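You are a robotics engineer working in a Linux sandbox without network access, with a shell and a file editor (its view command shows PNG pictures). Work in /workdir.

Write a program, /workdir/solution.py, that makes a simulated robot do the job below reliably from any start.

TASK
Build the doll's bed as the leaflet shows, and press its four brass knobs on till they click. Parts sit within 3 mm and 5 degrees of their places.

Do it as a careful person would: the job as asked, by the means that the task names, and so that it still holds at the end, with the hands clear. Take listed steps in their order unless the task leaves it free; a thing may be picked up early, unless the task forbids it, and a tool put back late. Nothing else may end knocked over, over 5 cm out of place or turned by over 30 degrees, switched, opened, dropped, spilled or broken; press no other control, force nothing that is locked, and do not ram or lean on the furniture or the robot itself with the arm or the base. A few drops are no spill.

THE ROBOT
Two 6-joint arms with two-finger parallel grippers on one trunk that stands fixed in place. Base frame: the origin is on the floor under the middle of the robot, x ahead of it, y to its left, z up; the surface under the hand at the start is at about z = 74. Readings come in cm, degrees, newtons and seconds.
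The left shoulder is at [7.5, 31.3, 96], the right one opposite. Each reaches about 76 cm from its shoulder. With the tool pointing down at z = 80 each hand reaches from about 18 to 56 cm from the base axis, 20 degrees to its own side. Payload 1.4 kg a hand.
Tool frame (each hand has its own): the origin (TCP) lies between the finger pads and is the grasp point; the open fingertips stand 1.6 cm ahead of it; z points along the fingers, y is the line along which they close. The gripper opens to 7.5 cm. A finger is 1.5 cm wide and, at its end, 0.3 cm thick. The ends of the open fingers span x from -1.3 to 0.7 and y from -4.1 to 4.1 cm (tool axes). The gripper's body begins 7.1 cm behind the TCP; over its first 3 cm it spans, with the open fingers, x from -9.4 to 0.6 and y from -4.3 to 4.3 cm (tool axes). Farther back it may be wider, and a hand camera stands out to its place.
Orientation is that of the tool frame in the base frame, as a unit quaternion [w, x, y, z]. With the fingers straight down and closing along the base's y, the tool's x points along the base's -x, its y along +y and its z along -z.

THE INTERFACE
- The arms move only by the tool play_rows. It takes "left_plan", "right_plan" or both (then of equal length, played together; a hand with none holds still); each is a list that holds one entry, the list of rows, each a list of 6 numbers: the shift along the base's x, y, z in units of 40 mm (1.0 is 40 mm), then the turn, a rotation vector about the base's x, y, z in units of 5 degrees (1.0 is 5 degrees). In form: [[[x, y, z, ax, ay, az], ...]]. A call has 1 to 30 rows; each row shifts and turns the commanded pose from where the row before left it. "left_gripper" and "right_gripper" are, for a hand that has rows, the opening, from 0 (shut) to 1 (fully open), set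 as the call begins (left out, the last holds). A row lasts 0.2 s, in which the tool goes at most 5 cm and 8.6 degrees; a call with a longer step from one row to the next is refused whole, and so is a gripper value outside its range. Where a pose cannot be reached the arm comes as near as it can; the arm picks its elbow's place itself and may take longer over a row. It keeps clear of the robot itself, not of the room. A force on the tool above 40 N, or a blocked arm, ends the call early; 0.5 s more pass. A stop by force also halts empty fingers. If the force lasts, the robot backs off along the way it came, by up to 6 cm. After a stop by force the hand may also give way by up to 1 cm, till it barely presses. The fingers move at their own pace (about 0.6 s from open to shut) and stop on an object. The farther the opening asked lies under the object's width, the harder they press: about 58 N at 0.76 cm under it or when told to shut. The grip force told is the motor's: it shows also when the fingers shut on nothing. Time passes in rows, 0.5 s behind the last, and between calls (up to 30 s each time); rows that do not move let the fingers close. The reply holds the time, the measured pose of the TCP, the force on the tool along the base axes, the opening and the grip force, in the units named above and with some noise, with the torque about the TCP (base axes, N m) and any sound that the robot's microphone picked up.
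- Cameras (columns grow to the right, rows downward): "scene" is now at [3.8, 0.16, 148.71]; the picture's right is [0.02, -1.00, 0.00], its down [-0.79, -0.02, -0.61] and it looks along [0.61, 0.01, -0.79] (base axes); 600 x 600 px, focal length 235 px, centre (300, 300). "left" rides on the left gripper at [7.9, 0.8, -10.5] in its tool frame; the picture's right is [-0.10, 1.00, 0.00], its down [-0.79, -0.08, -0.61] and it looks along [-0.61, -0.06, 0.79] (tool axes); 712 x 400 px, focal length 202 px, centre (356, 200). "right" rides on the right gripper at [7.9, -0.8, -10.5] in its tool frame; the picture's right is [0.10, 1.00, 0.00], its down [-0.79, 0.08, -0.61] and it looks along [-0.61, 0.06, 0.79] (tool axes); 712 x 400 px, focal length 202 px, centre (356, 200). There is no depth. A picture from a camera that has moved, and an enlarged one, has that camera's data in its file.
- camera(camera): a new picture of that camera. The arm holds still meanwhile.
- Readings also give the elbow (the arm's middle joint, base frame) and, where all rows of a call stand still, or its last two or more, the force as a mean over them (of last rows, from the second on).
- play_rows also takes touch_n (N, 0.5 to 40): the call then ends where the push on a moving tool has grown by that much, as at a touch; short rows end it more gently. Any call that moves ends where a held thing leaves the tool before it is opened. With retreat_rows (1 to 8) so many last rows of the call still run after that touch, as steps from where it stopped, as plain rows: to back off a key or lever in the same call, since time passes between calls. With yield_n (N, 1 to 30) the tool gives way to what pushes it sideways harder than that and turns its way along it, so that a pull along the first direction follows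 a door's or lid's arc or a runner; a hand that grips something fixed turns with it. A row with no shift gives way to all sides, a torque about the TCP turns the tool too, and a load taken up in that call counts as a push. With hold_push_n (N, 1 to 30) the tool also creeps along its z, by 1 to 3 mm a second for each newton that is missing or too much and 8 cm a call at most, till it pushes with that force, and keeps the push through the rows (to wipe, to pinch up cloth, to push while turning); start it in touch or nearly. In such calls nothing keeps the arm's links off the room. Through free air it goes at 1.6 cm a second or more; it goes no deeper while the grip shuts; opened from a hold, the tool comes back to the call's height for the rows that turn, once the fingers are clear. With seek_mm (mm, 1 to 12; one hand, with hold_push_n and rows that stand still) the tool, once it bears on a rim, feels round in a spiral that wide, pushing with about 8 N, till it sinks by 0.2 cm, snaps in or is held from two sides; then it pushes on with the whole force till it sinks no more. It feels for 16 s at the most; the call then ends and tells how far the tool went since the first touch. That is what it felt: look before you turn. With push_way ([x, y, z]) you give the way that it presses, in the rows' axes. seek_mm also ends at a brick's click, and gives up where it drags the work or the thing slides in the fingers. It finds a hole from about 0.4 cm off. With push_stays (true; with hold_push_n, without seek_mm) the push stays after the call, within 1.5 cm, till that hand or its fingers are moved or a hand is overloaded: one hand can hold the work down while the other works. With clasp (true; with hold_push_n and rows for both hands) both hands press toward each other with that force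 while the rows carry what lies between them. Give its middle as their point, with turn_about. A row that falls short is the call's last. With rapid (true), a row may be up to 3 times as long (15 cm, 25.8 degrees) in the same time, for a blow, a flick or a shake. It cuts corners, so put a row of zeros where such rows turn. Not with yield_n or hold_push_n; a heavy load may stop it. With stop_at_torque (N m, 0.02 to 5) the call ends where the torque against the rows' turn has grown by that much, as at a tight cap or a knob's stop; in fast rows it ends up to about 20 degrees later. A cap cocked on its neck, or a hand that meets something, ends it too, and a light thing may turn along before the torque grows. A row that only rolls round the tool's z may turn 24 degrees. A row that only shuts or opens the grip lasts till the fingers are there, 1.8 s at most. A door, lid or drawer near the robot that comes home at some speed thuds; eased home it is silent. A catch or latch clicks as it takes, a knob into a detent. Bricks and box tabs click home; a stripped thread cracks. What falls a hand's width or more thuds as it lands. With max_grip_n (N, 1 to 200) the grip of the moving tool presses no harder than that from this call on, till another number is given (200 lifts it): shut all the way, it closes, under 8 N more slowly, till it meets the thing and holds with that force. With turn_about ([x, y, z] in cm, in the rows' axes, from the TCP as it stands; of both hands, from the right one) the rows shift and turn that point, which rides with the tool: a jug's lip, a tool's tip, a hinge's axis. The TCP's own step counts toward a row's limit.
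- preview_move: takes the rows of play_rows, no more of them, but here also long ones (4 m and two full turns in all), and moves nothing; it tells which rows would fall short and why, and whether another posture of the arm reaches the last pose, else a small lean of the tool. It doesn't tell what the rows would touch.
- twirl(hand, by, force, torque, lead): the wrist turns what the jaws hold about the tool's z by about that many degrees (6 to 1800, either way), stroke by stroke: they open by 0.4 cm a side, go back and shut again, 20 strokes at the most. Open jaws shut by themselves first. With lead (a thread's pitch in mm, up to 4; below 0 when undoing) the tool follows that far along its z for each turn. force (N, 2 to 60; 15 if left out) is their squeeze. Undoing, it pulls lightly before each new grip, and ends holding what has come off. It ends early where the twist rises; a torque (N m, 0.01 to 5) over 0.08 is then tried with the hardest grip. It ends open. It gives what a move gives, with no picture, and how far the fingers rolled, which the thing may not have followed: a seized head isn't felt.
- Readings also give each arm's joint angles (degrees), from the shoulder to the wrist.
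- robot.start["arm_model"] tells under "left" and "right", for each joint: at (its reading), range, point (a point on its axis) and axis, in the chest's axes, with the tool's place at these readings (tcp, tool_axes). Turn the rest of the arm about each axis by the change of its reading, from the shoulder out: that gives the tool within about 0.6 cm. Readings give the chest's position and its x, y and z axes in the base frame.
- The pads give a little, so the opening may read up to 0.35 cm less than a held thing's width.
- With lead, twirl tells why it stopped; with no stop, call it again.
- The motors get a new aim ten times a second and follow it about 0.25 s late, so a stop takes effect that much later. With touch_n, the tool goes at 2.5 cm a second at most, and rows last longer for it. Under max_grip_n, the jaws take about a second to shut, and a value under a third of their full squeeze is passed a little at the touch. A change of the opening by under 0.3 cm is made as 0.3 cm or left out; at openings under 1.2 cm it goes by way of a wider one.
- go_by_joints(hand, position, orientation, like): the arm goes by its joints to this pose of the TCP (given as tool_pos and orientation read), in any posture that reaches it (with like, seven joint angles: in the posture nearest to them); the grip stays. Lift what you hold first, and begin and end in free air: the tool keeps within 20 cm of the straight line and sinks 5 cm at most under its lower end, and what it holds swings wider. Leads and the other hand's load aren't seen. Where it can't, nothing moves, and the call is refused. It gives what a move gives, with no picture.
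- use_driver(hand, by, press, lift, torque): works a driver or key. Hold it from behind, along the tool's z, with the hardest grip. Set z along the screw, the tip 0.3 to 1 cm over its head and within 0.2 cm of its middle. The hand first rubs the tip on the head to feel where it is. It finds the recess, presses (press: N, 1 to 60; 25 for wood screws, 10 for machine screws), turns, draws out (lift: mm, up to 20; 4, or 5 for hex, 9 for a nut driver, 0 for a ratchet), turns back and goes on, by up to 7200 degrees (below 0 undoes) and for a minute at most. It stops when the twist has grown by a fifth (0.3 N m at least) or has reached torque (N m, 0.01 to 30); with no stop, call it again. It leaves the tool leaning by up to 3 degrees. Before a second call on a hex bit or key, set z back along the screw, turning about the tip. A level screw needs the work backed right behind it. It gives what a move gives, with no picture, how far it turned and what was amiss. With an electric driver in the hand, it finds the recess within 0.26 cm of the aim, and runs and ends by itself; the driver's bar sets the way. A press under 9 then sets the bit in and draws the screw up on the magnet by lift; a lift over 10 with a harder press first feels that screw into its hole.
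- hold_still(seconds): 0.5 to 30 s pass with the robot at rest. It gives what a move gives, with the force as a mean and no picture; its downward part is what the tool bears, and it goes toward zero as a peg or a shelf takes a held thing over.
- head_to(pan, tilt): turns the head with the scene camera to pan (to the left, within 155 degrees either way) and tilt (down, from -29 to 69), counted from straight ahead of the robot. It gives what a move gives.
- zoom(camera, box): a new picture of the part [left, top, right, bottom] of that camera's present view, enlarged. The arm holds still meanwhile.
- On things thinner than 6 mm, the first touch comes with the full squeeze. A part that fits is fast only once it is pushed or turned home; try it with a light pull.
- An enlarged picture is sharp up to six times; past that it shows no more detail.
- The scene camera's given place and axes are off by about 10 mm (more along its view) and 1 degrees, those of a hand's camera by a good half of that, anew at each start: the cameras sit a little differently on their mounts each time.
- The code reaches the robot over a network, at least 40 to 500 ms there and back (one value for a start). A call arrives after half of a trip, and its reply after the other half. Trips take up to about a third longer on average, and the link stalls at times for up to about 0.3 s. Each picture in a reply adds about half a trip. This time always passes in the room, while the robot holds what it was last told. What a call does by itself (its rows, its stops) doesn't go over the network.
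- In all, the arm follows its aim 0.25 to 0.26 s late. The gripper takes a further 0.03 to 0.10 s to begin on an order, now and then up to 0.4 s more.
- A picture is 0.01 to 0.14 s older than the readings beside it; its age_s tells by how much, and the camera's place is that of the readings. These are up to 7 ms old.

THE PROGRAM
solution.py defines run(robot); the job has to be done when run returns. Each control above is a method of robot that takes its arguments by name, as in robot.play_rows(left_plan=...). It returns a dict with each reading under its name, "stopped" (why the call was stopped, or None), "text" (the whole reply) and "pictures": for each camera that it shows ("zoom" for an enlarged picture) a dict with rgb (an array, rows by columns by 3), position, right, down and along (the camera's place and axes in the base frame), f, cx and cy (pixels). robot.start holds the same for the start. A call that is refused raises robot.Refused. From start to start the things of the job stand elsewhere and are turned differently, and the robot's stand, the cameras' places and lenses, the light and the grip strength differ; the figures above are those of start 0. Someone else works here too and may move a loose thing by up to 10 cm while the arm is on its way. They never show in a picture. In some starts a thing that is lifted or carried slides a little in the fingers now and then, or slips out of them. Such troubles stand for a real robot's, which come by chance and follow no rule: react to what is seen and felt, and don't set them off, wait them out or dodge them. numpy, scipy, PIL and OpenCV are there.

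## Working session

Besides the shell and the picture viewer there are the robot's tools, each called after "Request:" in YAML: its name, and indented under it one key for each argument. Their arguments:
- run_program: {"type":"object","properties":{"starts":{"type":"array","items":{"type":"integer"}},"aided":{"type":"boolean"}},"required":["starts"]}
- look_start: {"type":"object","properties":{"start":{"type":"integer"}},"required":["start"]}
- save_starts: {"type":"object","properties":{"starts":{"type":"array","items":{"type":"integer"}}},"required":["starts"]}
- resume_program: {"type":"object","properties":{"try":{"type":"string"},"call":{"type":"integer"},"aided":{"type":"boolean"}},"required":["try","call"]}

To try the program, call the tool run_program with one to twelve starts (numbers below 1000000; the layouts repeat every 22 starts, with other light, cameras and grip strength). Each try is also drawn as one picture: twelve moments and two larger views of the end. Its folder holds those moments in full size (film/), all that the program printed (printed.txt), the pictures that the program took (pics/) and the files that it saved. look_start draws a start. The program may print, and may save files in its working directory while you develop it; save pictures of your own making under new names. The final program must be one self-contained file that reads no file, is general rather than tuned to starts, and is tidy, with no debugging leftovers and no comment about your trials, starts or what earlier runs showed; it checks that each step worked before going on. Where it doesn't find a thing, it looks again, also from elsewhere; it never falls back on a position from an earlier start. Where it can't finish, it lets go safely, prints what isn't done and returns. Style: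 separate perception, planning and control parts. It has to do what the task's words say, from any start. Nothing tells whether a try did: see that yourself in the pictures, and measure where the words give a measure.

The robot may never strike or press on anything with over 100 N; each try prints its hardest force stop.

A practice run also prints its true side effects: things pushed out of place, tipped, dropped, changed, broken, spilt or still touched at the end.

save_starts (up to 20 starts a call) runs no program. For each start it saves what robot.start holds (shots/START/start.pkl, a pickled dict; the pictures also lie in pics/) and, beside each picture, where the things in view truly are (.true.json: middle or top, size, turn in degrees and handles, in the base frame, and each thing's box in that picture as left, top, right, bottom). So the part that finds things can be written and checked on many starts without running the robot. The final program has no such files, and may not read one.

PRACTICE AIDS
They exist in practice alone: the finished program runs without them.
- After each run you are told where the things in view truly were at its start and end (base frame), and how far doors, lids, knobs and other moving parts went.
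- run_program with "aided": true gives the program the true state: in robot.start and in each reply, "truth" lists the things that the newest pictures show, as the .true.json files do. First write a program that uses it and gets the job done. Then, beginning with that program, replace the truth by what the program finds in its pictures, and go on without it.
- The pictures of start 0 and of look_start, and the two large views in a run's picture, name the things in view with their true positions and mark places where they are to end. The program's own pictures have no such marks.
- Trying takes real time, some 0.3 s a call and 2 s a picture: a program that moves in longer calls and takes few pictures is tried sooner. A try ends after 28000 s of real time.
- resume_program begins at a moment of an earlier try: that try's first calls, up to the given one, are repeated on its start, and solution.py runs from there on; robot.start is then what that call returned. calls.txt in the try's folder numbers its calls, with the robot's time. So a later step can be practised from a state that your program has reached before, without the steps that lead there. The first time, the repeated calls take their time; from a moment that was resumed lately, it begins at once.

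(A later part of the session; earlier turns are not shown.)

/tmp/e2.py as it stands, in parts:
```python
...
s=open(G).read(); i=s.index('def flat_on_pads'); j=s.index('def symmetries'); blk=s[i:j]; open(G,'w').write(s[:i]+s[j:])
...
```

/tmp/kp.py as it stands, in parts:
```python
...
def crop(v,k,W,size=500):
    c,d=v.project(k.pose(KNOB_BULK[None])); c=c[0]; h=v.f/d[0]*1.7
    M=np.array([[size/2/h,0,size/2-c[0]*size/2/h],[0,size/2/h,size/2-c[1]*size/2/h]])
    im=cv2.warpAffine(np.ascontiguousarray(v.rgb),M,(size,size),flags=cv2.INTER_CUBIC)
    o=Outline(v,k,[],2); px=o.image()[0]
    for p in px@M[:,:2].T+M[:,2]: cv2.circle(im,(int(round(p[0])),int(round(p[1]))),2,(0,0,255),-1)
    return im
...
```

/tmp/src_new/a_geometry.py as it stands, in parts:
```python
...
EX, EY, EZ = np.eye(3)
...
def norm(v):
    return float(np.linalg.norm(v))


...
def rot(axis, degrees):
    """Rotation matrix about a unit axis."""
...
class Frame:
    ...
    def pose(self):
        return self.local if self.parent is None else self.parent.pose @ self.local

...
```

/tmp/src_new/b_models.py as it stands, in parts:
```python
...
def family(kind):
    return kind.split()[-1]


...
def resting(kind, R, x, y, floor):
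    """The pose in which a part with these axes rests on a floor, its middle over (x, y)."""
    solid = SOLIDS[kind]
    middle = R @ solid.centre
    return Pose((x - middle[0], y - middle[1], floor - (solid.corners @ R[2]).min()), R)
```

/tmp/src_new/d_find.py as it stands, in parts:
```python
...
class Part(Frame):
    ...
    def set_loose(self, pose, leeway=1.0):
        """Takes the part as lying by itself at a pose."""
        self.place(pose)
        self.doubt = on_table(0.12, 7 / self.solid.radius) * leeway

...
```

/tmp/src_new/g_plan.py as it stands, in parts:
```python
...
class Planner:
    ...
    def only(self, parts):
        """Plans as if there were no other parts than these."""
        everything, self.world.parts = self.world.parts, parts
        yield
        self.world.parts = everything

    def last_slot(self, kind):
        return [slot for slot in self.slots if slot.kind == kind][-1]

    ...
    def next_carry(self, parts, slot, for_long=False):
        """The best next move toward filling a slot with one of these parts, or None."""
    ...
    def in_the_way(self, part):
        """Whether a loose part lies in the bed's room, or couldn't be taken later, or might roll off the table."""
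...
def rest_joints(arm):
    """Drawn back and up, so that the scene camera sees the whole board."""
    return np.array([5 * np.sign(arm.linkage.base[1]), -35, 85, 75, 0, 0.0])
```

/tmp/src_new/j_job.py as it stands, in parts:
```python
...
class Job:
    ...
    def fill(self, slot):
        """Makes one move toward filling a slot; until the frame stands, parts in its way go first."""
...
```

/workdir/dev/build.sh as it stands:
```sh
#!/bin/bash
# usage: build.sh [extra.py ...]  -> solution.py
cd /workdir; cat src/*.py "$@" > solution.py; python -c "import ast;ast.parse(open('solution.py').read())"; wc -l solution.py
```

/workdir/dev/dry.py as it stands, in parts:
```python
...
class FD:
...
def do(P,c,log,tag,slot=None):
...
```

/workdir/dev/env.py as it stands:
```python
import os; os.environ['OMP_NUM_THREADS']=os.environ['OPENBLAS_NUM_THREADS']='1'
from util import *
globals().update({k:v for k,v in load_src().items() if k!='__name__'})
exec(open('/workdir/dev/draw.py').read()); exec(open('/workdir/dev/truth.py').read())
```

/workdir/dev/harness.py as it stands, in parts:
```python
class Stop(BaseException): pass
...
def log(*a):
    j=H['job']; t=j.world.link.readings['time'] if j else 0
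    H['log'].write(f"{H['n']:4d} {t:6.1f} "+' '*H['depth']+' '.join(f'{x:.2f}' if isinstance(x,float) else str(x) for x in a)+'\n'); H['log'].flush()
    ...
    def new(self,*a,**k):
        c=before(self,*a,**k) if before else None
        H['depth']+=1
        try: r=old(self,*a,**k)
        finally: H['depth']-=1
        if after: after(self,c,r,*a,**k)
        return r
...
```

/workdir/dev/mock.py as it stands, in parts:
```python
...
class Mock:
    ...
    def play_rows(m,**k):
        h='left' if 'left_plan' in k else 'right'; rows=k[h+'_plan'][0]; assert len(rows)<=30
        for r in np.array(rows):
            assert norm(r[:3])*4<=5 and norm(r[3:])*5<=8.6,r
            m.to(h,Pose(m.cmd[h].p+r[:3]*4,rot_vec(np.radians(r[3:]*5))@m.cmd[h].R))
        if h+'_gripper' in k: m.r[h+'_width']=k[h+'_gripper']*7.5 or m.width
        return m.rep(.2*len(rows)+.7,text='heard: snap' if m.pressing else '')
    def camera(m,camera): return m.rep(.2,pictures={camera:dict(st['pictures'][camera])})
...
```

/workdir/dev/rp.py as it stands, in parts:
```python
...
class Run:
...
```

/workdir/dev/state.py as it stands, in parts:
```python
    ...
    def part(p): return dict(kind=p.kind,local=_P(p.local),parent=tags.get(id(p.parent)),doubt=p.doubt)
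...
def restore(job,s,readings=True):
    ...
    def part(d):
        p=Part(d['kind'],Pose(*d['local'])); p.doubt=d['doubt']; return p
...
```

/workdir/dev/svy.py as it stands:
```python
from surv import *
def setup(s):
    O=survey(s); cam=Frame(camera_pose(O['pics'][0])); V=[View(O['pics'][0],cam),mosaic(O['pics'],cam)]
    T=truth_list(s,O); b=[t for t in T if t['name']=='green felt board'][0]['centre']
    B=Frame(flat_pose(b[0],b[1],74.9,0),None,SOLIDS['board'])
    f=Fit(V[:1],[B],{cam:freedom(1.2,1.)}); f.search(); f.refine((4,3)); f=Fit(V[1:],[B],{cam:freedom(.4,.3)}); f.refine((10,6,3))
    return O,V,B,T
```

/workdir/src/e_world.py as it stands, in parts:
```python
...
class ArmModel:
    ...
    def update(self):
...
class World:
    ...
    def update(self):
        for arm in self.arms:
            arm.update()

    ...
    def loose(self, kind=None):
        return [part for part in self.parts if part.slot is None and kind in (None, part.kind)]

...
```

Request:
run_program:
  starts: [210]
  aided: true

```text
start 210: the program ran to its end; ended at 279 s after 152 calls; force stops 0; side effects: none; picture: runs/055_start210/film.png
truly, at the start (base frame, cm): short bed end middle [44.5, -13.7, 81.5], turned 103.0 degrees; side rail middle [52.5, 15.5, 76.4], turned 0.0 degrees; side rail middle [52.5, 20.2, 76.4], turned 0.0 degrees; bed slat middle [37.5, 38.0, 75.6], turned -69.0 degrees; bed slat middle [45.9, 5.5, 75.6], turned 85.0 degrees; bed slat middle [62.5, 40.3, 74.7], turned 0.0 degrees; bed slat middle [63.4, 30.8, 75.6], turned -9.0 degrees; bed slat middle [45.4, 29.6, 75.6], turned 103.0 degrees; tall heart panel middle [53.5, -41.0, 81.0], turned -90.0 degrees; short heart panel middle [53.5, -36.0, 78.5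], turned -90.0 degrees; bed knob middle [57.6, -2.5, 76.0], turned -26.0 degrees; bed knob middle [57.0, -15.5, 76.0], turned -13.0 degrees; bed knob middle [36.2, -2.4, 76.0], turned -144.0 degrees; bed knob middle [39.9, -34.7, 76.0], turned -160.0 degrees; panel holder middle [53.5, -38.5, 76.3], turned -90.0 degrees
truly, at the end (base frame, cm): short bed end middle [46.3, -20.4, 81.5], turned 90.0 degrees; side rail middle [52.5, 15.5, 76.4], turned 0.0 degrees; side rail middle [52.5, 20.2, 76.4], turned 0.0 degrees; bed slat middle [37.5, 38.0, 75.6], turned -69.0 degrees; bed slat middle [50.4, 32.6, 75.6], turned 98.0 degrees; bed slat middle [62.5, 40.3, 74.7], turned 0.0 degrees; bed slat middle [63.4, 30.8, 75.6], turned -9.0 degrees; bed slat middle [45.4, 29.6, 75.6], turned 103.0 degrees; tall heart panel middle [53.5, -41.0, 81.0], turned -90.0 degrees; short heart panel middle [53.5, -36.0, 78.5], turned -90.0 degrees; bed knob middle [39.0, 25.7, 76.0], turned -55.0 degrees; bed knob middle [46.0, -28.1, 76.0], turned -83.0 degrees; bed knob middle [38.4, -46.5, 76.0], turned 157.0 degrees; bed knob middle [40.0, -34.8, 76.0], turned -71.0 degrees; tall bed end middle [46.1, 6.5, 83.5], turned -90.0 degrees; green felt board middle [54.0, -5.0, 74.4], turned -90.0 degrees
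stopped calls 152 pics 57 real 308 cpu 36
```

```bash
cd /workdir; grep -n "itertools.product((0.0" src/e_world.py; grep -v " mv " runs/055_start210/log.txt | grep -E "MOVE|PEEK|SETBACK|inspect|SITE|grip|room|steer" | cut -c1-230 | head -50; awk '$1>=45 && $1<=75 {printf "%s:%s:%s ",$1,$2,substr($4,1,4)}' runs/053_start210/calls.txt
```

```text
36:        for x, z in itertools.product((0.0, -2.0, 2.0), repeat=2):
  17   34.1 SITE (45.83,-8.20,74.90 y-1.5 t0.0)
  17   34.1   MOVE slat (45.71,4.28,74.90 y82.9 t0.0) -> park (51.13,31.31,75.10 y-83.1 t0.0) left cost 5.1 rough False lean 0
  20   50.1    inspect True slat (45.68,4.37,74.90 y83.0 t0.0) moved 0.10,0 T[45.9, 5.5, 75.6] y85.0 t0 d[ 0.22  1.13 -0.05]
  20   50.1    room 4.80 1.33
  21   53.5    steer [0.4 0.4 0.6 0.2 0.1 0.  0.5 0.4 0.6]
  22   54.8    grip 0.00 -> 1.91
  27   66.4    steer [-0.   0.2 -0.4 -0.   0.1 -0.  -0.1  0.2 -0.4]
  27   66.4    room 4.76 1.40
  28   67.5    grip 4.76 -> 4.72
  29   69.7   MOVE knob (36.13,-3.06,76.01 y124.7 t89.1) -> park (36.30,-47.70,76.20 y173.5 t90.0) right cost 3.8 rough False lean 5
  34   81.4    inspect True knob (36.11,-3.18,76.00 y124.5 t89.9) moved 0.12,1 T[36.3, -2.5, 76.0] y-55.0 t90 d[ 0.44  0.85 -0.  ]
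  34   81.4    room 5.00 1.40
  35   85.1    steer [ 1.1 -0.6  0.5  0.2 -0.2  0.   1.1 -0.6  0.5]
  36   86.4    steered 1 [-0.5 -0.5  0.1 -0.1 -0.2  0.  -0.4 -0.5  0.1]
  37   87.7    grip 0.00 -> 2.04
  42  101.8    steer [ 0.3 -0.8  0.6  0.1 -0.3  0.   0.3 -0.8  0.5]
  42  101.8    room 4.89 1.40
  43  103.0    grip 4.89 -> 4.94
  44  105.1   MOVE knob (56.82,-3.95,76.00 y-120.7 t90.4) -> park (38.60,24.28,76.20 y-10.2 t90.0) left cost 7.1 rough False lean 45
  49  119.6    inspect True knob (56.46,-3.98,76.00 y-117.0 t88.6) moved 0.37,4 T[57.5, -2.8, 76.0] y-116.0 t90 d[0.77 1.32 0.01]
  49  119.6    room 5.00 1.40
  50  123.2    steer [-0.4 -1.   0.2 -0.1 -0.3  0.  -0.3 -1.   0.2]
  51  124.5    steered 1 [-0.4 -0.8  0.3 -0.1 -0.3  0.  -0.3 -0.8  0.2]
  52  124.5    PEEK 18 T[57.5, -2.8, 76.0] y-116.0 t90 d[0.77 1.32 0.01] tool (55.77,-3.48,76.64 y153.9 t136.5) pick (55.78,-3.63,76.65 y153.4 t136.4)
  53  126.1    grip 0.00 -> 2.02
  59  140.6    steer [-0.4 -0.2 -0.1 -0.1 -0.  -0.  -0.4 -0.2 -0.2]
  59  140.6    room 3.27 0.59
  60  141.7    grip 3.27 -> 3.21
  61  143.8   MOVE knob (55.81,-17.16,76.00 y-95.5 t89.8) -> park (44.54,-29.14,76.20 y-83.9 t90.0) right cost 7.3 rough True lean 16
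  66  156.7    inspect True knob (55.86,-16.90,76.00 y-104.6 t92.5) moved 0.27,10 T[57.0, -15.6, 76.0] y-103.0 t90 d[ 0.85  1.37 -0.01]
  66  156.7    room 4.10 0.45
  67  159.7    steer [-1.2 -1.  -1.1 -0.3 -0.3 -0.  -1.1 -1.  -1.2]
  68  161.5    steer [-0.9  0.  -0.3 -0.3  0.1 -0.  -0.8  0.  -0.4]
  69  163.2    steer [ 0.3 -0.4 -0.8  0.1 -0.2 -0.   0.3 -0.4 -0.8]
  70  163.2    PEEK 22 T[57.0, -15.6, 76.0] y-103.0 t90 d[ 0.85  1.37 -0.01] tool (55.99,-17.14,76.89 y76.0 t163.8) pick (55.91,-17.11,77.04 y76.0 t163.8)
  71  164.6    grip 0.00 -> 2.73
  75  172.6    steer [-0.1 -0.5  1.6 -0.  -0.2  0.  -0.1 -0.5  1.5]
  76  173.9    steered 1 [-0.4 -0.2  0.1 -0.2 -0.1  0.  -0.4 -0.2  0.2]
  76  173.9    room 5.58 1.10
  77  175.5    grip 5.58 -> 5.54
  78  177.6   MOVE tall end (61.20,6.86,74.90 y-1.3 t0.0) -> tall end (46.19,5.29,74.90 y-1.5 t0.0) left cost 2.1 rough False lean 30
  81  187.9    inspect True tall end (60.87,7.01,74.90 y-1.6 t0.0) moved 0.36,0 T[61.0, 8.5, 83.5] y-90.0 t0 d[ 0.13  1.49 -0.03]
  81  187.9    room 5.00 1.40
  82  191.1    steer [-0.4 -1.3 -1.3 -0.1 -0.4 -0.  -0.4 -1.3 -1.4]
  83  192.5    steered 1 [ 0.1 -0.8 -0.5  0.1 -0.4 -0.   0.1 -0.8 -0.5]
  84  194.2    grip 0.00 -> 2.16
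  93  202.3    steer [ 2.7 -6.1  5.6  0.1 -2.2  0.1  3.1 -7.7  3.2]
  94  205.9    steered 1 [ 1.2 -0.9  1.9  0.  -0.3  0.   1.5 -1.2  1.1]
  94  205.9    steer [ 0.5  1.5 -3.1  0.   0.4 -0.   0.5  2.1 -3.9]
 100  214.0    steered 6 [ 0.8 -0.3  1.1  0.   0.1  0.   0.8 -0.6 -0.1]
45:107.2:play 46:108.5:play 47:109.7:play 48:111.8:play 49:118.2:play 50:119.2:go_b 51:126.0:play 52:127.3:play 53:127.6:came 54:128.0:zoom 55:131.1:play 56:132.4:play 57:134.0:play 58:136.1:play 59:142.9:play 60:143.8:go_b 61:144.0:came 62:144.3:zoom 63:144.7:zoom 64:145.0:zoom 65:153.2:play 66:153.5:came 67:153.9:zoom 68:156.1:play 69:158.0:play 70:159.8:play 71:160.9:play 72:163.0:play 73:166.4:play 74:166.6:came 75:169.0:play 
```

```bash
cd /workdir; cat > solution.py <<'E'
def run(robot):
    def show(r):
        print([(t['name'], t['centre']) for t in (r.get('truth') or []) if 'knob' in t['name'] and t['centre'][0] > 50])
    r = robot.camera(camera="left"); print(r['left_tool_pos'], r['left_width'])
    try: show(r)
    except Exception as e: print(e, str(r.get('truth'))[:600])
    r = robot.play_rows(left_plan=[[[0]*6]], left_gripper=0.0); print(r['left_width'], r['left_contact_force'])
    r = robot.camera(camera="left")
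    r = robot.camera(camera="scene")
E
```

```text
(no output)
```

Request:
resume_program:
  try: "053_start210"
  call: 55
  aided: true

```text
start 210: the program crashed; ended at 131 s after 1 calls; force stops 0; side effects: none; picture: runs/056_start210/film.png
truly, at the start (base frame, cm): short bed end middle [44.5, -13.7, 81.5], turned 103.0 degrees; side rail middle [52.5, 15.5, 76.4], turned 0.0 degrees; side rail middle [52.5, 20.2, 76.4], turned 0.0 degrees; bed slat middle [37.5, 38.0, 75.6], turned -69.0 degrees; bed slat middle [45.9, 5.5, 75.6], turned 85.0 degrees; bed slat middle [62.5, 40.3, 74.7], turned 0.0 degrees; bed slat middle [63.4, 30.8, 75.6], turned -9.0 degrees; bed slat middle [45.4, 29.6, 75.6], turned 103.0 degrees; tall heart panel middle [53.5, -41.0, 81.0], turned -90.0 degrees; short heart panel middle [53.5, -36.0, 78.5], turned -90.0 degrees; bed knob middle [57.6, -2.5, 76.0], turned -26.0 degrees; bed knob middle [57.0, -15.5, 76.0], turned -13.0 degrees; bed knob middle [36.2, -2.4, 76.0], turned -144.0 degrees; bed knob middle [39.9, -34.7, 76.0], turned -160.0 degrees; panel holder middle [53.5, -38.5, 76.3], turned -90.0 degrees
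truly, at the end (base frame, cm): short bed end middle [44.5, -13.7, 81.5], turned 103.0 degrees; side rail middle [52.5, 15.5, 76.4], turned 0.0 degrees; side rail middle [52.5, 20.2, 76.4], turned 0.0 degrees; bed slat middle [37.5, 38.0, 75.6], turned -69.0 degrees; bed slat middle [62.5, 40.3, 74.7], turned 0.0 degrees; bed slat middle [63.4, 30.8, 75.6], turned -8.0 degrees; tall heart panel middle [53.5, -41.0, 81.0], turned -90.0 degrees; short heart panel middle [53.5, -36.0, 78.5], turned -90.0 degrees; bed knob middle [65.1, -1.3, 76.0], turned 156.0 degrees; bed knob middle [57.0, -15.6, 76.0], turned -103.0 degrees; bed knob middle [37.8, -46.2, 76.0], turned 157.0 degrees; bed knob middle [40.0, -34.8, 76.0], turned -71.0 degrees; green felt board middle [54.0, -5.0, 74.4], turned -90.0 degrees; tall bed end middle [61.0, 8.5, 83.5], turned -90.0 degrees; doll bed leaflet middle [85.2, -3.9, 87.3], turned -88.0 degrees; panel holder middle [53.5, -38.5, 76.3], turned -90.0 degrees
Traceback (most recent call last):
  File "solution.py", line 4, in run
    r = robot.camera(camera="left"); print(r['left_tool_pos'], r['left_width'])
                                           ~^^^^^^^^^^^^^^^^^
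KeyError: 'left_tool_pos'
```

```bash
cd /workdir; bash dev/build.sh; cat > dev/far.py <<'E'
import sys; sys.path.insert(0,'/workdir/dev')
from rp import *
import time
r=Run('055_start210'); st=[x for x in r.R if x['t']=='step' and x['n']==44][-1]['state']
def case(x,y,yaw,caution):
    restore(r.job,st); P,W=r.job.planner,r.W; P.caution=caution
    k=min(W.loose('knob'),key=lambda p:norm(p.pose.p[:2]-(56.8,-3.9)))
    k.set_loose(resting('knob',rot(EZ,yaw)@rot(EX,90),x,y,74.9))
    c=P.next_carry([k],P.last_slot('knob'),for_long=True)
    with P.only([k]): alone=P.next_carry([k],P.last_slot('knob'),for_long=True)
    f=lambda c:'--' if c is None else c.arm.side[0]+('R' if c.grasp.rough else 'S')+'%.0f'%np.degrees(np.arccos(-c.pick.R[2,2]))
    return f(c)+'/'+f(alone)+('!' if P.in_the_way(k) else '')
print([a.calibration.x[10:13].round(1) for a in r.W.arms])
for caution in map(float,sys.argv[1].split(',')):
    for x in map(float,sys.argv[2].split(',')):
        print(caution,x,[case(x,-2.7,yaw,caution) for yaw in range(0,180,30)],flush=True)
E
time python dev/far.py 1,0.5,0.2 62,64.3,67
```

```text
3319 solution.py
[array([0., 0., 0.]), array([0., 0., 0.])]
1.0 62.0 ['rR45/rR45!', '--/lS45!', '--/lS45!', 'rS45/rS45!', '--/rS45!', '--/rS45!']
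1.0 64.3 ['rR45/rR45!', '--/rR45!', '--/lS45!', 'rS45/rS45!', '--/rS45!', '--/lR45!']
1.0 67.0 ['--/--!', '--/--!', '--/--!', '--/--!', '--/--!', '--/--!']
0.5 62.0 ['rR45/rR45!', '--/lS45!', '--/lS45!', 'rS45/rS45!', '--/rS45!', '--/rS45!']
0.5 64.3 ['rR45/rR45!', '--/rR45!', '--/lS45!', 'rS45/rS45!', '--/rS45!', '--/lR45!']
0.5 67.0 ['--/--!', '--/rR45!', '--/--!', '--/--!', '--/--!', '--/--!']
0.2 62.0 ['rR45/rR45!', '--/lS45!', '--/lS45!', 'rS45/rS45!', '--/rS45!', '--/rS45!']
0.2 64.3 ['rR45/rR45!', '--/rR45!', '--/lS45!', 'rS45/rS45!', '--/rS45!', '--/lR45!']
0.2 67.0 ['--/--!', '--/rR45!', '--/--!', '--/--!', '--/--!', '--/--!']
real	0m24.340s
user	0m23.770s
sys	0m0.194s
```

```bash
cd /workdir; cat dev/dry3.py; echo ------; cat dev/dry2.py; echo -----; cat dev/dry.py | cut -c1-240; cat dev/dryall.sh
```

```text
# dry run from a recorded step: dry3.py RUN CALL [knobx knoby]
import sys; sys.path.insert(0,'/workdir/dev')
import dry as DR
from rp import *
name,n=sys.argv[1],int(sys.argv[2])
r=Run(name); steps=[x for x in r.R if 'state' in x]; st=[x for x in steps if x['n']<=n][-1]; restore(r.job,st['state']); W=r.W; J=r.job; P=J.planner
for a in W.arms:
    a.drive=DR.FD(a.side,r.st); a.drive.q=rest_joints(a)
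W.update(); log=[]; J.search=lambda k:None
if len(sys.argv)>3:
    k=W.loose('knob')[0]; k.local=Pose(np.array([float(sys.argv[3]),float(sys.argv[4]),76.0]),k.pose.R)
def move(c,sl):
    t0=time.time(); b=c.part.pose
    DR.do(P,c,log,c.part.kind+(' in ' if c.settled is None else ' park '),sl); print(log[-1],b.p.round(1),'->',c.part.pose.p.round(1),round(c.part.pose.yaw))
    if c.settled is None: c.part.local=sl.pose; c.part.slot=sl; sl.part=c.part
    return True
J.move=move
for k in range(30):
    e=[s for s in P.slots if s.part is None]
    if not e: break
    t0=time.time()
    try: J.fill(e[0])
    except Setback as x: print('FAIL',x); break
    if time.time()-t0>8: print('  slow',round(time.time()-t0))
------
import sys; sys.path.insert(0,'/workdir/dev')
import dry as DR
from rp import *
def world(name):
    r=Run(name); steps=[x for x in r.R if 'state' in x]; restore(r.job,steps[0]['state']); W=r.W
    for a in W.arms:
        a.drive=DR.FD(a.side,r.st); a.drive.q=rest_joints(a)
    W.update()
    for k in W.loose('knob'):
        if on_edge('knob',k.pose,W.board): k.local=grounded(k.pose,W.board,W.scene)
    return W
DR.true_world=world
for d in sorted(sum((glob.glob('/workdir/runs/'+p) for p in sys.argv[1:]),[])):
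    DR.dry(os.path.basename(d)); sys.stdout.flush()
-----
import sys; sys.path.insert(0,'/workdir/dev')
from svy import *
class FD:
    def __init__(s,side,st): s.side=side; s.linkage=Linkage(st['arm_model'][side],st['chest position']); s.q=s.linkage.from_reading(st[side+'_joint angles'])
    def reading(s,n): return 7.5
class FL:
    def __init__(s,st): s.readings=dict(st)
def true_world(s):
    st=pickle.load(open(f'/workdir/shots/{s}/start.pkl','rb')); W=World(FL(st),[FD(h,st) for h in('left','right')])
    for a in W.arms: a.drive.q=rest_joints(a)
    W.update()
    T=truth_list(s,survey(s)) if s in SURV else truth_all(s); rng=np.random.default_rng(s)
    for t in T:
        k=KIND.get(t['name']); c=t['centre']
        if k is None: continue
        if k=='board': W.board.local=flat_pose(c[0],c[1],74.9,0); continue
        yaw=t['yaw']+(0 if k in('rail','slat') else 90)
        if k=='knob': R=rot(EZ,t['yaw'])@rot(EX,162 if t['tilt']>120 else 90)
        else: R=rot(EZ,yaw)@rot(EX,90 if t['tilt']>60 else 0)
        p=Part(k,resting(k,R,c[0],c[1],t['foot_top_z'][0] if k!='knob' else c[2]-(1.1 if t['tilt']<120 else 1.4)))
        if k=='tall end': p.local=flat_pose(*p.pose.p,0)
        if k=='holder': W.holder=p
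        else: W.parts.append(p)
    return W
def do(P,c,log,tag,slot=None):
    W=P.world; a=c.arm
    for o in W.arms:
        if o is not a: o.drive.q=rest_joints(o)
    W.update()
    q=a.calibration.solve(c.pick.p+EZ*P.LIFT,c.pick.R); r1=P.route(a,P.vantage(a,c.pick.shifted(EZ*P.LIFT),c.grasp.span+2),c.grasp.span+2); a.drive.q=q; W.update()
    c.part.place(Pose(c.part.pose.p+EZ*P.LIFT,c.part.pose.R)); c.part.parent=a.tool; c.part.local=c.grasp.local.inv
    t=c.release@c.grasp.local; q=a.calibration.solve(t.p+EZ*(HOVER[c.part.kind] if c.settled is None else P.LIFT),t.R); r2=P.route(a,P.vantage(a,a.calibration.pose(q),c.grasp.width,c.part),c.grasp.width,c.part); a.drive.q=a.calibration.solv
    lo=''
    if slot is not None and c.settled is None and slot.kind!='tall end':
        qa=a.drive.q; a.drive.q=q; W.update(); o=[x for x in W.arms if x is not a][0]; ql=P.lookout(o,slot); lo='!L' if ql is None else '' if P.route(o,ql,7.5) else '!LR'; a.drive.q=qa; W.update()
    c.part.place(c.settled or c.release)
    ln=np.degrees(np.arccos(-t.R[2,2])); lp=np.degrees(np.arccos(-c.pick.R[2,2]))
    log.append(f"{tag}{a.side[0].upper()}{c.cost:.0f}"+'~'*c.grasp.rough+(f'<{lp:.0f}/{ln:.0f}>' if VERB else '')+('' if r1 else '!R1')+('' if r2 else '!R2')+lo)
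def desc(L): return str([(p.middle[:2].round().astype(int).tolist(),round(p.pose.yaw),round(p.pose.tilt)) for p in L])
def dry(s):
    W=true_world(s); P=Planner(W); t0=time.time(); P.choose_site(); log=[f'{s} n{len(W.parts)} y{P.slots[0].pose.p[1]-13.5:.0f} {time.time()-t0:.0f}s']; n=[0]
    J=Job.__new__(Job); J.world,J.planner,J.clearings=W,P,collections.Counter(); J.search=lambda k:None; J.resited=False
    def move(c,sl):
        do(P,c,log,c.part.family[0] if c.settled is None else '_' if sl is cur else 'c'+c.part.family[0],sl); n[0]+=1
        if c.settled is None:
            c.part.local=sl.pose; c.part.slot=sl; sl.part=c.part
            if sl.kind=='knob': pr=P.handle(c.part); log[-1]+=f'/{pr.cost:.0f}' if pr else 'NOPRESS'
            if sl in P.slots[3:4]+P.slots[8:9]+P.slots[10:11]+P.slots[14:]: h=P.handle(P.slots[10].part or P.slots[1].part); log[-1]+='' if h else '[NOSQ]'
            if sl.kind=='rail': h=P.handle(c.part); log[-1]+=f'/{h.cost:.0f}' if h else '[NOSHUNT]'
        return True
    J.move=move
    for ix in range(15):
        for k in range(12):
            cur=P.slots[ix]
            if cur.part or not W.loose(cur.kind): break
            ds=desc(W.loose(cur.kind))
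            try: J.fill(cur)
            except Setback: log.append('FAIL '+cur.name+ds); break
        else: log.append('LOOP '+cur.name)
    print(' '.join(log),f'= {n[0]} {time.time()-t0:.0f}s'); return W,P
VERB=0
if __name__=='__main__':
    for s in ([int(a) for a in sys.argv[1:]] or range(20)): dry(s)
cd /workdir; (python dev/dry.py 0 1 2 3 4 5 6 7 8 9 > /tmp/o1 2>&1 &  python dev/dry.py 10 11 12 13 14 15 16 17 18 19 > /tmp/o2 2>&1; wait); cat /tmp/o1 /tmp/o2
```

```bash
cd /workdir; cat > dev/dry4.py <<'E'
# dry4.py RUN CALL KX KY  X Y YAW... : moves the knob near (KX,KY) to (X,Y), then a dry run
import sys; sys.path.insert(0,'/workdir/dev')
import dry as DR
from rp import *
def go(r,n,at,to,yaw,verbose=False):
    st=[x for x in r.R if 'state' in x and x['n']<=n][-1]; restore(r.job,st['state']); W=r.W; J=r.job; P=J.planner
    J.clearings=collections.Counter(); J.resited=False; P.caution=1.0
    for a in W.arms:
        a.drive=DR.FD(a.side,r.st); a.drive.q=rest_joints(a)
    W.update(); log=[]; J.search=lambda k:None
    k=min(W.loose('knob'),key=lambda p:norm(p.pose.p[:2]-at)); k.set_loose(resting('knob',rot(EZ,yaw)@rot(EX,90),*to,74.9))
    def move(c,sl):
        b=c.part.pose; DR.do(P,c,log,('*' if c.part is k else '')+c.part.kind[0]+c.part.family[0]+('>' if c.settled is None else '_'),sl)
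        if verbose: print(log[-1],b.p.round(1),'->',c.part.pose.p.round(1),round(c.part.pose.yaw))
        if c.settled is None: c.part.local=sl.pose; c.part.slot=sl; sl.part=c.part
        return True
    J.move=move; t0=time.time()
    for _ in range(40):
        e=[s for s in P.slots if s.part is None]
        if not e or J.stage>=4: break
        try: J.fill(e[0])
        except Setback as x: log.append('FAIL '+str(x)); break
    ok=P.next_carry([k],P.last_slot('knob'),for_long=False) is not None
    print(to,yaw,'OK' if ok else 'STUCK',' '.join(log),'%.0fs'%(time.time()-t0),flush=True)
if __name__=='__main__':
    A=sys.argv; 
    for yaw in A[7:]: go(Run(A[1]),int(A[2]),np.array(A[3:5],float),tuple(map(float,A[5:7])),float(yaw),len(A)==8)
E
python dev/dry4.py 055_start210 44 56.8 -3.9 64.3 -2.7 156 & python dev/dry4.py 055_start210 44 56.8 -3.9 64.3 -2.7 336 66 246 > /tmp/o2; wait; cat /tmp/o2
python - <<'E'
import glob
from PIL import Image, ImageDraw
fs=sorted(glob.glob('/workdir/runs/053_start210/film/*.png'))
im=Image.new('RGB',(4*330,2*250))
for k,f in enumerate(fs[1:8]+fs[-1:]):
    p=Image.open(f).convert('RGB'); w,h=p.size; p=p.crop((w*.25,h*.33,w*.8,h*.75)).resize((330,250)); ImageDraw.Draw(p).text((4,4),f.split('/')[-1],fill=(255,0,255)); im.paste(p,(k%4*330,k//4*250))
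im.save('/tmp/m.png')
E
```

```text
kk_R7~ [ 55.8 -17.2  76. ] -> [ 37.3 -41.8  76. ] -27
te_R8 [61.   7.  74.9] -> [ 56.5 -22.8  74.9] 23
*kk_L10~ [64.4 -2.4 76. ] -> [38.8 25.2 76. ] 72
te>R2 [ 56.5 -22.8  74.9] -> [46.2  5.3 74.9] -2
se>R1 [ 43.9 -14.9  74.9] -> [ 45.5 -21.7  74.9] -2
rr_L5 [52.5 14.3 74.9] -> [47.4 -5.9 74.9] -174
rr>R1 [47.4 -5.9 74.9] -> [51.6 -8.4 79.3] 88
rr>L3 [52.7 18.9 74.9] -> [40.  -8.  79.3] -92
(64.3, -2.7) 156.0 OK kk_R7~ te_R8 *kk_L10~ te>R2 se>R1 rr_L5 rr>R1 rr>L3 11s
(64.3, -2.7) 336.0 OK kk_R7~ te_R8 *kk_L10~ te>R2 se>R1 rr_L5 rr>R1 rr>L3 11s
(64.3, -2.7) 66.0 OK kk_R7~ te_R8 *kk_L8 te>R2 se>R1 rr_L5 rr>R1 rr>L3 11s
(64.3, -2.7) 246.0 OK kk_R7~ te_R8 *kk_L9 te>R2 se>R1 rr_L5 rr>R1 rr>L3 11s
```

View /tmp/m.png

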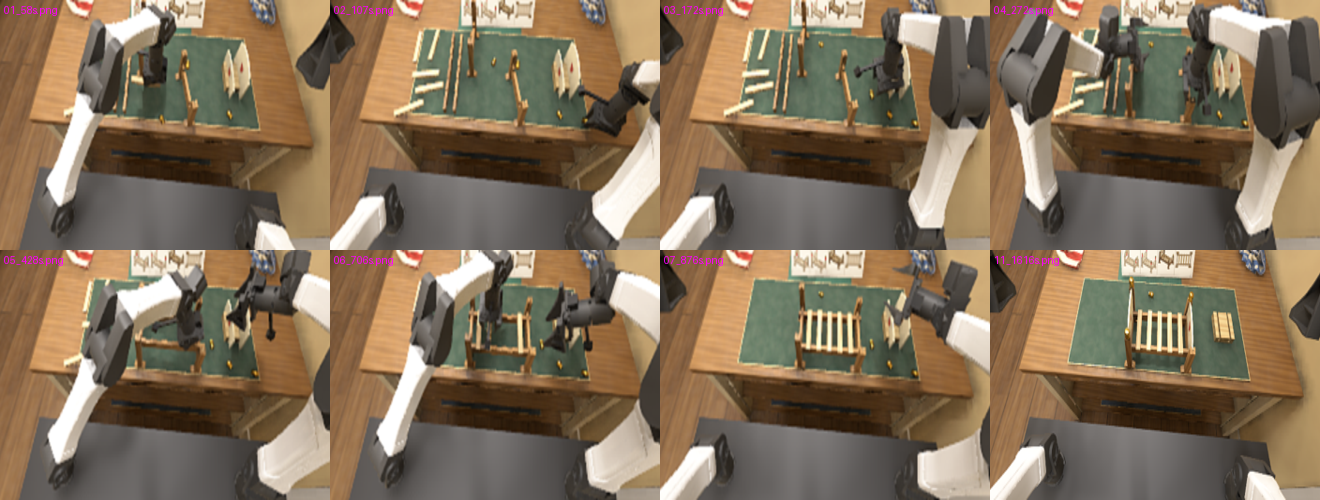

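```bash
cd /workdir; ls; nproc; uptime; grep -n "def fill" -A60 src/j_job.py
```

```text
bak
dev
pics
runs
shots
solution.py
src
start0
2
 20:43:15 up 13:44,  0 users,  load average: 0.50, 0.27, 0.31
151:    def fill(self, slot):
152-        """Makes one move toward filling a slot; until the frame stands, parts in its way go first."""
153-        planner, loose = self.planner, self.world.loose
154-        blocking = sorted(filter(planner.in_the_way, loose() if slot in planner.slots[:4] else []),
155-                          key=self.world.off_felt)
156-        urgent = [part for part in blocking if part.kind == slot.kind]
157-        carry = planner.next_carry(urgent, slot) or planner.next_carry(loose(slot.kind), slot)
158-        blocking = [part for part in blocking if not (carry and part is carry.part)]
159-        if self.make_room(blocking):
160-            return
161-        if blocking and self.stage == 0 and not self.resited:
162-            self.resited = True
163-            planner.choose_site()
164-            return
165-        for part in blocking if carry and carry.settled is None else []:
166-            if planner.buries(carry, part) and self.unblock([part], planner.last_slot(part.kind), for_long=True):
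167-                return
168-        if carry is not None:
169-            self.move(carry, slot)
170-        elif not self.unblock(loose(slot.kind), slot):
171-            for part in loose(slot.kind):
172-                if part.corners()[:, 2].min() < self.world.BOARD_LEVEL + 1:
173-                    self.world.forget(part)
174-            self.search(slot.kind)
175-            raise Setback(f"no {slot.kind} was within reach")
176-
177-    def riders(self, slot):
178-        return [part for part in self.world.loose(slot.kind) if slot.guides(part.pose)]
179-
180-    def shunt(self, slot):
181-        """Works the rail that lies in the ends' notches toward its seat."""
182-        carry = self.planner.straddle(self.riders(slot)[0], slot)
183-        if carry is None:
184-            raise Setback(f"the {slot.name} can't be reached")
185-        self.hand(carry.arm).shunt(carry, slot)
186-        self.check(carry.part, slot, carry.arm)
187-
188-    def square(self, slot):
189-        """Brings the short end back in line with the tall one."""
190-        panel = [other for other in self.planner.slots if other.kind == "short panel" and other.part]
191-        held = (panel + [slot])[0]
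192-        carry = self.planner.handle(held.part)
193-        self.squarings[self.stage] += 1
194-        if carry is None:
195-            raise Setback(f"the {held.name} can't be reached")
196-        try:
197-            self.hand(carry.arm).square(carry, slot)
198-        finally:
199-            if held.part is not None and held.part.parent is None:
200-                self.check(carry.part, held, carry.arm)
201-
202-    def press(self, slot):
203-        knob, clicks = slot.part, self.world.link.clicks
204-        carry = self.planner.handle(knob)
205-        if carry is None:
206-            raise Setback(f"the {slot.name} can't be reached from above")
207-        try:
208-            self.hand(carry.arm).press(carry, self.presses[knob])
209-        finally:
210-            if self.world.link.clicks > clicks:
211-                self.clicked.add(knob)
```

```bash
cd /workdir; grep -n "def rough_grasps" -A40 src/f_grasps.py; grep -n "caution" src/*.py; cat dev/far.py; cat dev/dry4.py
```

```text
68:def rough_grasps(kind, roll):
69-    """Grasps askew or shallow, for parts that lie too far off or too close to something for a square one."""
70-    grasps = []
71-    if kind == "knob":
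72-        grasps += knob_grasps(1.3, 2)
73-        for twist, half, lean, pad in itertools.product(range(30, 151, 30), (0, 180), (-15, 0, 15, 30), (1.05, 1.3)):
74-            tool = pinch(KNOB_BULK / 2, leaning(90) @ rot(EZ, twist + half) @ rot(EY, -lean), (-0.1, 0, pad))
75-            grasps.append(Grasp(tool, 2.8, 3 + (lean / 45) ** 2 + 8 * (pad - 1.05), tool, 3.2))
76-    elif kind in BARS:
77-        grasps += [Grasp(grasp.local, grasp.width, 2 + 3 * grasp.cost)
78-                   for grasp in grasps_of(kind, roll, BOARD_THICK + 0.25)]
79-        up = rot(EX, roll)[2]
80-        for grasp, (twist, slant) in itertools.product(grasps_of(kind, roll), (
81-                (0, 10), (0, -10), (0, 20), (0, -20), (20, 0), (-20, 0), (35, 0), (-35, 0), (35, 10), (-35, 10),
82-                (35, -10), (-35, -10))):
83-            tool = grasp.local.turned(rot(up, twist) @ rot(EX, slant), grasp.local((-0.2, 0, 0.9)))
84-            span = grasp.width + abs(twist) / 14
85-            grasps.append(Grasp(grasp.local, grasp.width, grasp.cost + 1 + abs(twist) / 12 + abs(slant) / 6,
86-                                tool.shifted(up * abs(slant) * span * 0.006), span))
87-    return grasps
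88-
89-
90-def pressing_grasps():
91-    """Deep grasps on an upright knob; at a slight lean the push goes through the wrist."""
92-    return [Grasp(pinch(np.zeros(3), leaning(lean), (-0.3, 0, 0.7)), 2.2, ((lean - 10) / 12) ** 2)
93-            for lean in (0, 5, 10, 15, 20, 27, 35)]
94-
95-
96-def shunting_grasps(hitch):
97-    """Sets of grasps about the top of a rail's tooth, the most useful set first.
98-
99-    The fingertips stand beside the rail near the hitch to push across, and in the slats' slots to push along.
100-    """
101-    leans, teeth = (-30, -15, 0, 15, 30, 42), np.array([-0.5, 0.5]) * SLAT_PITCH
102-    for share in (3, 1) if hitch and hitch.axis else ():
103-        upright = bar_grasps((-0.6, 0.6, SLOT_FLOOR), [share * teeth[hitch.joint]], leans, -0.4, 9, (0, 180))
104-        yield [Grasp(grasp.local.turned(rot(EX, slant), EZ * SLOT_FLOOR), grasp.width + abs(slant) / 80,
105-                     grasp.cost + abs(slant) / 12) for grasp in upright for slant in (0, -10, 10, -20, 20)]
106-    yield list(bar_grasps((-TOOTH / 2, TOOTH / 2, SLOT_FLOOR), teeth, leans[:-1], 0.2, 9, (90, 270)))
107-
108-
src/c_fit.py:203:        self.x[self.slots[plate]] = alone.refine_best(starts, (7, 4, 3), caution=0.008).x
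src/c_fit.py:316:    def refine_best(self, starts, reaches, caution=0.0):
src/c_fit.py:319:        The earlier one wins a near tie; with `caution`, also the one that strays least from what was expected.
src/c_fit.py:325:            merit = self.quality() - 0.001 * k - caution * self.x @ self.x
src/g_plan.py:49:        self.caution = 1.0  # the share of the joints' margins that plans keep
src/g_plan.py:93:        room = np.minimum(q - arm.linkage.low - self.caution * self.LOW_MARGIN,
src/g_plan.py:94:                          arm.linkage.high - self.caution * self.HIGH_MARGIN - q)
src/j_job.py:244:            self.planner.caution = 1.0 if setbacks[stage] < 3 else 0.5
import sys; sys.path.insert(0,'/workdir/dev')
from rp import *
import time
r=Run('055_start210'); st=[x for x in r.R if x['t']=='step' and x['n']==44][-1]['state']
def case(x,y,yaw,caution):
    restore(r.job,st); P,W=r.job.planner,r.W; P.caution=caution
    k=min(W.loose('knob'),key=lambda p:norm(p.pose.p[:2]-(56.8,-3.9)))
    k.set_loose(resting('knob',rot(EZ,yaw)@rot(EX,90),x,y,74.9))
    c=P.next_carry([k],P.last_slot('knob'),for_long=True)
    with P.only([k]): alone=P.next_carry([k],P.last_slot('knob'),for_long=True)
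    f=lambda c:'--' if c is None else c.arm.side[0]+('R' if c.grasp.rough else 'S')+'%.0f'%np.degrees(np.arccos(-c.pick.R[2,2]))
    return f(c)+'/'+f(alone)+('!' if P.in_the_way(k) else '')
print([a.calibration.x[10:13].round(1) for a in r.W.arms])
for caution in map(float,sys.argv[1].split(',')):
    for x in map(float,sys.argv[2].split(',')):
        print(caution,x,[case(x,-2.7,yaw,caution) for yaw in range(0,180,30)],flush=True)
# dry4.py RUN CALL KX KY  X Y YAW... : moves the knob near (KX,KY) to (X,Y), then a dry run
import sys; sys.path.insert(0,'/workdir/dev')
import dry as DR
from rp import *
def go(r,n,at,to,yaw,verbose=False):
    st=[x for x in r.R if 'state' in x and x['n']<=n][-1]; restore(r.job,st['state']); W=r.W; J=r.job; P=J.planner
    J.clearings=collections.Counter(); J.resited=False; P.caution=1.0
    for a in W.arms:
        a.drive=DR.FD(a.side,r.st); a.drive.q=rest_joints(a)
    W.update(); log=[]; J.search=lambda k:None
    k=min(W.loose('knob'),key=lambda p:norm(p.pose.p[:2]-at)); k.set_loose(resting('knob',rot(EZ,yaw)@rot(EX,90),*to,74.9))
    def move(c,sl):
        b=c.part.pose; DR.do(P,c,log,('*' if c.part is k else '')+c.part.kind[0]+c.part.family[0]+('>' if c.settled is None else '_'),sl)
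        if verbose: print(log[-1],b.p.round(1),'->',c.part.pose.p.round(1),round(c.part.pose.yaw))
        if c.settled is None: c.part.local=sl.pose; c.part.slot=sl; sl.part=c.part
        return True
    J.move=move; t0=time.time()
    for _ in range(40):
        e=[s for s in P.slots if s.part is None]
        if not e or J.stage>=4: break
        try: J.fill(e[0])
        except Setback as x: log.append('FAIL '+str(x)); break
    ok=P.next_carry([k],P.last_slot('knob'),for_long=False) is not None
    print(to,yaw,'OK' if ok else 'STUCK',' '.join(log),'%.0fs'%(time.time()-t0),flush=True)
if __name__=='__main__':
    A=sys.argv; 
    for yaw in A[7:]: go(Run(A[1]),int(A[2]),np.array(A[3:5],float),tuple(map(float,A[5:7])),float(yaw),len(A)==8)
```

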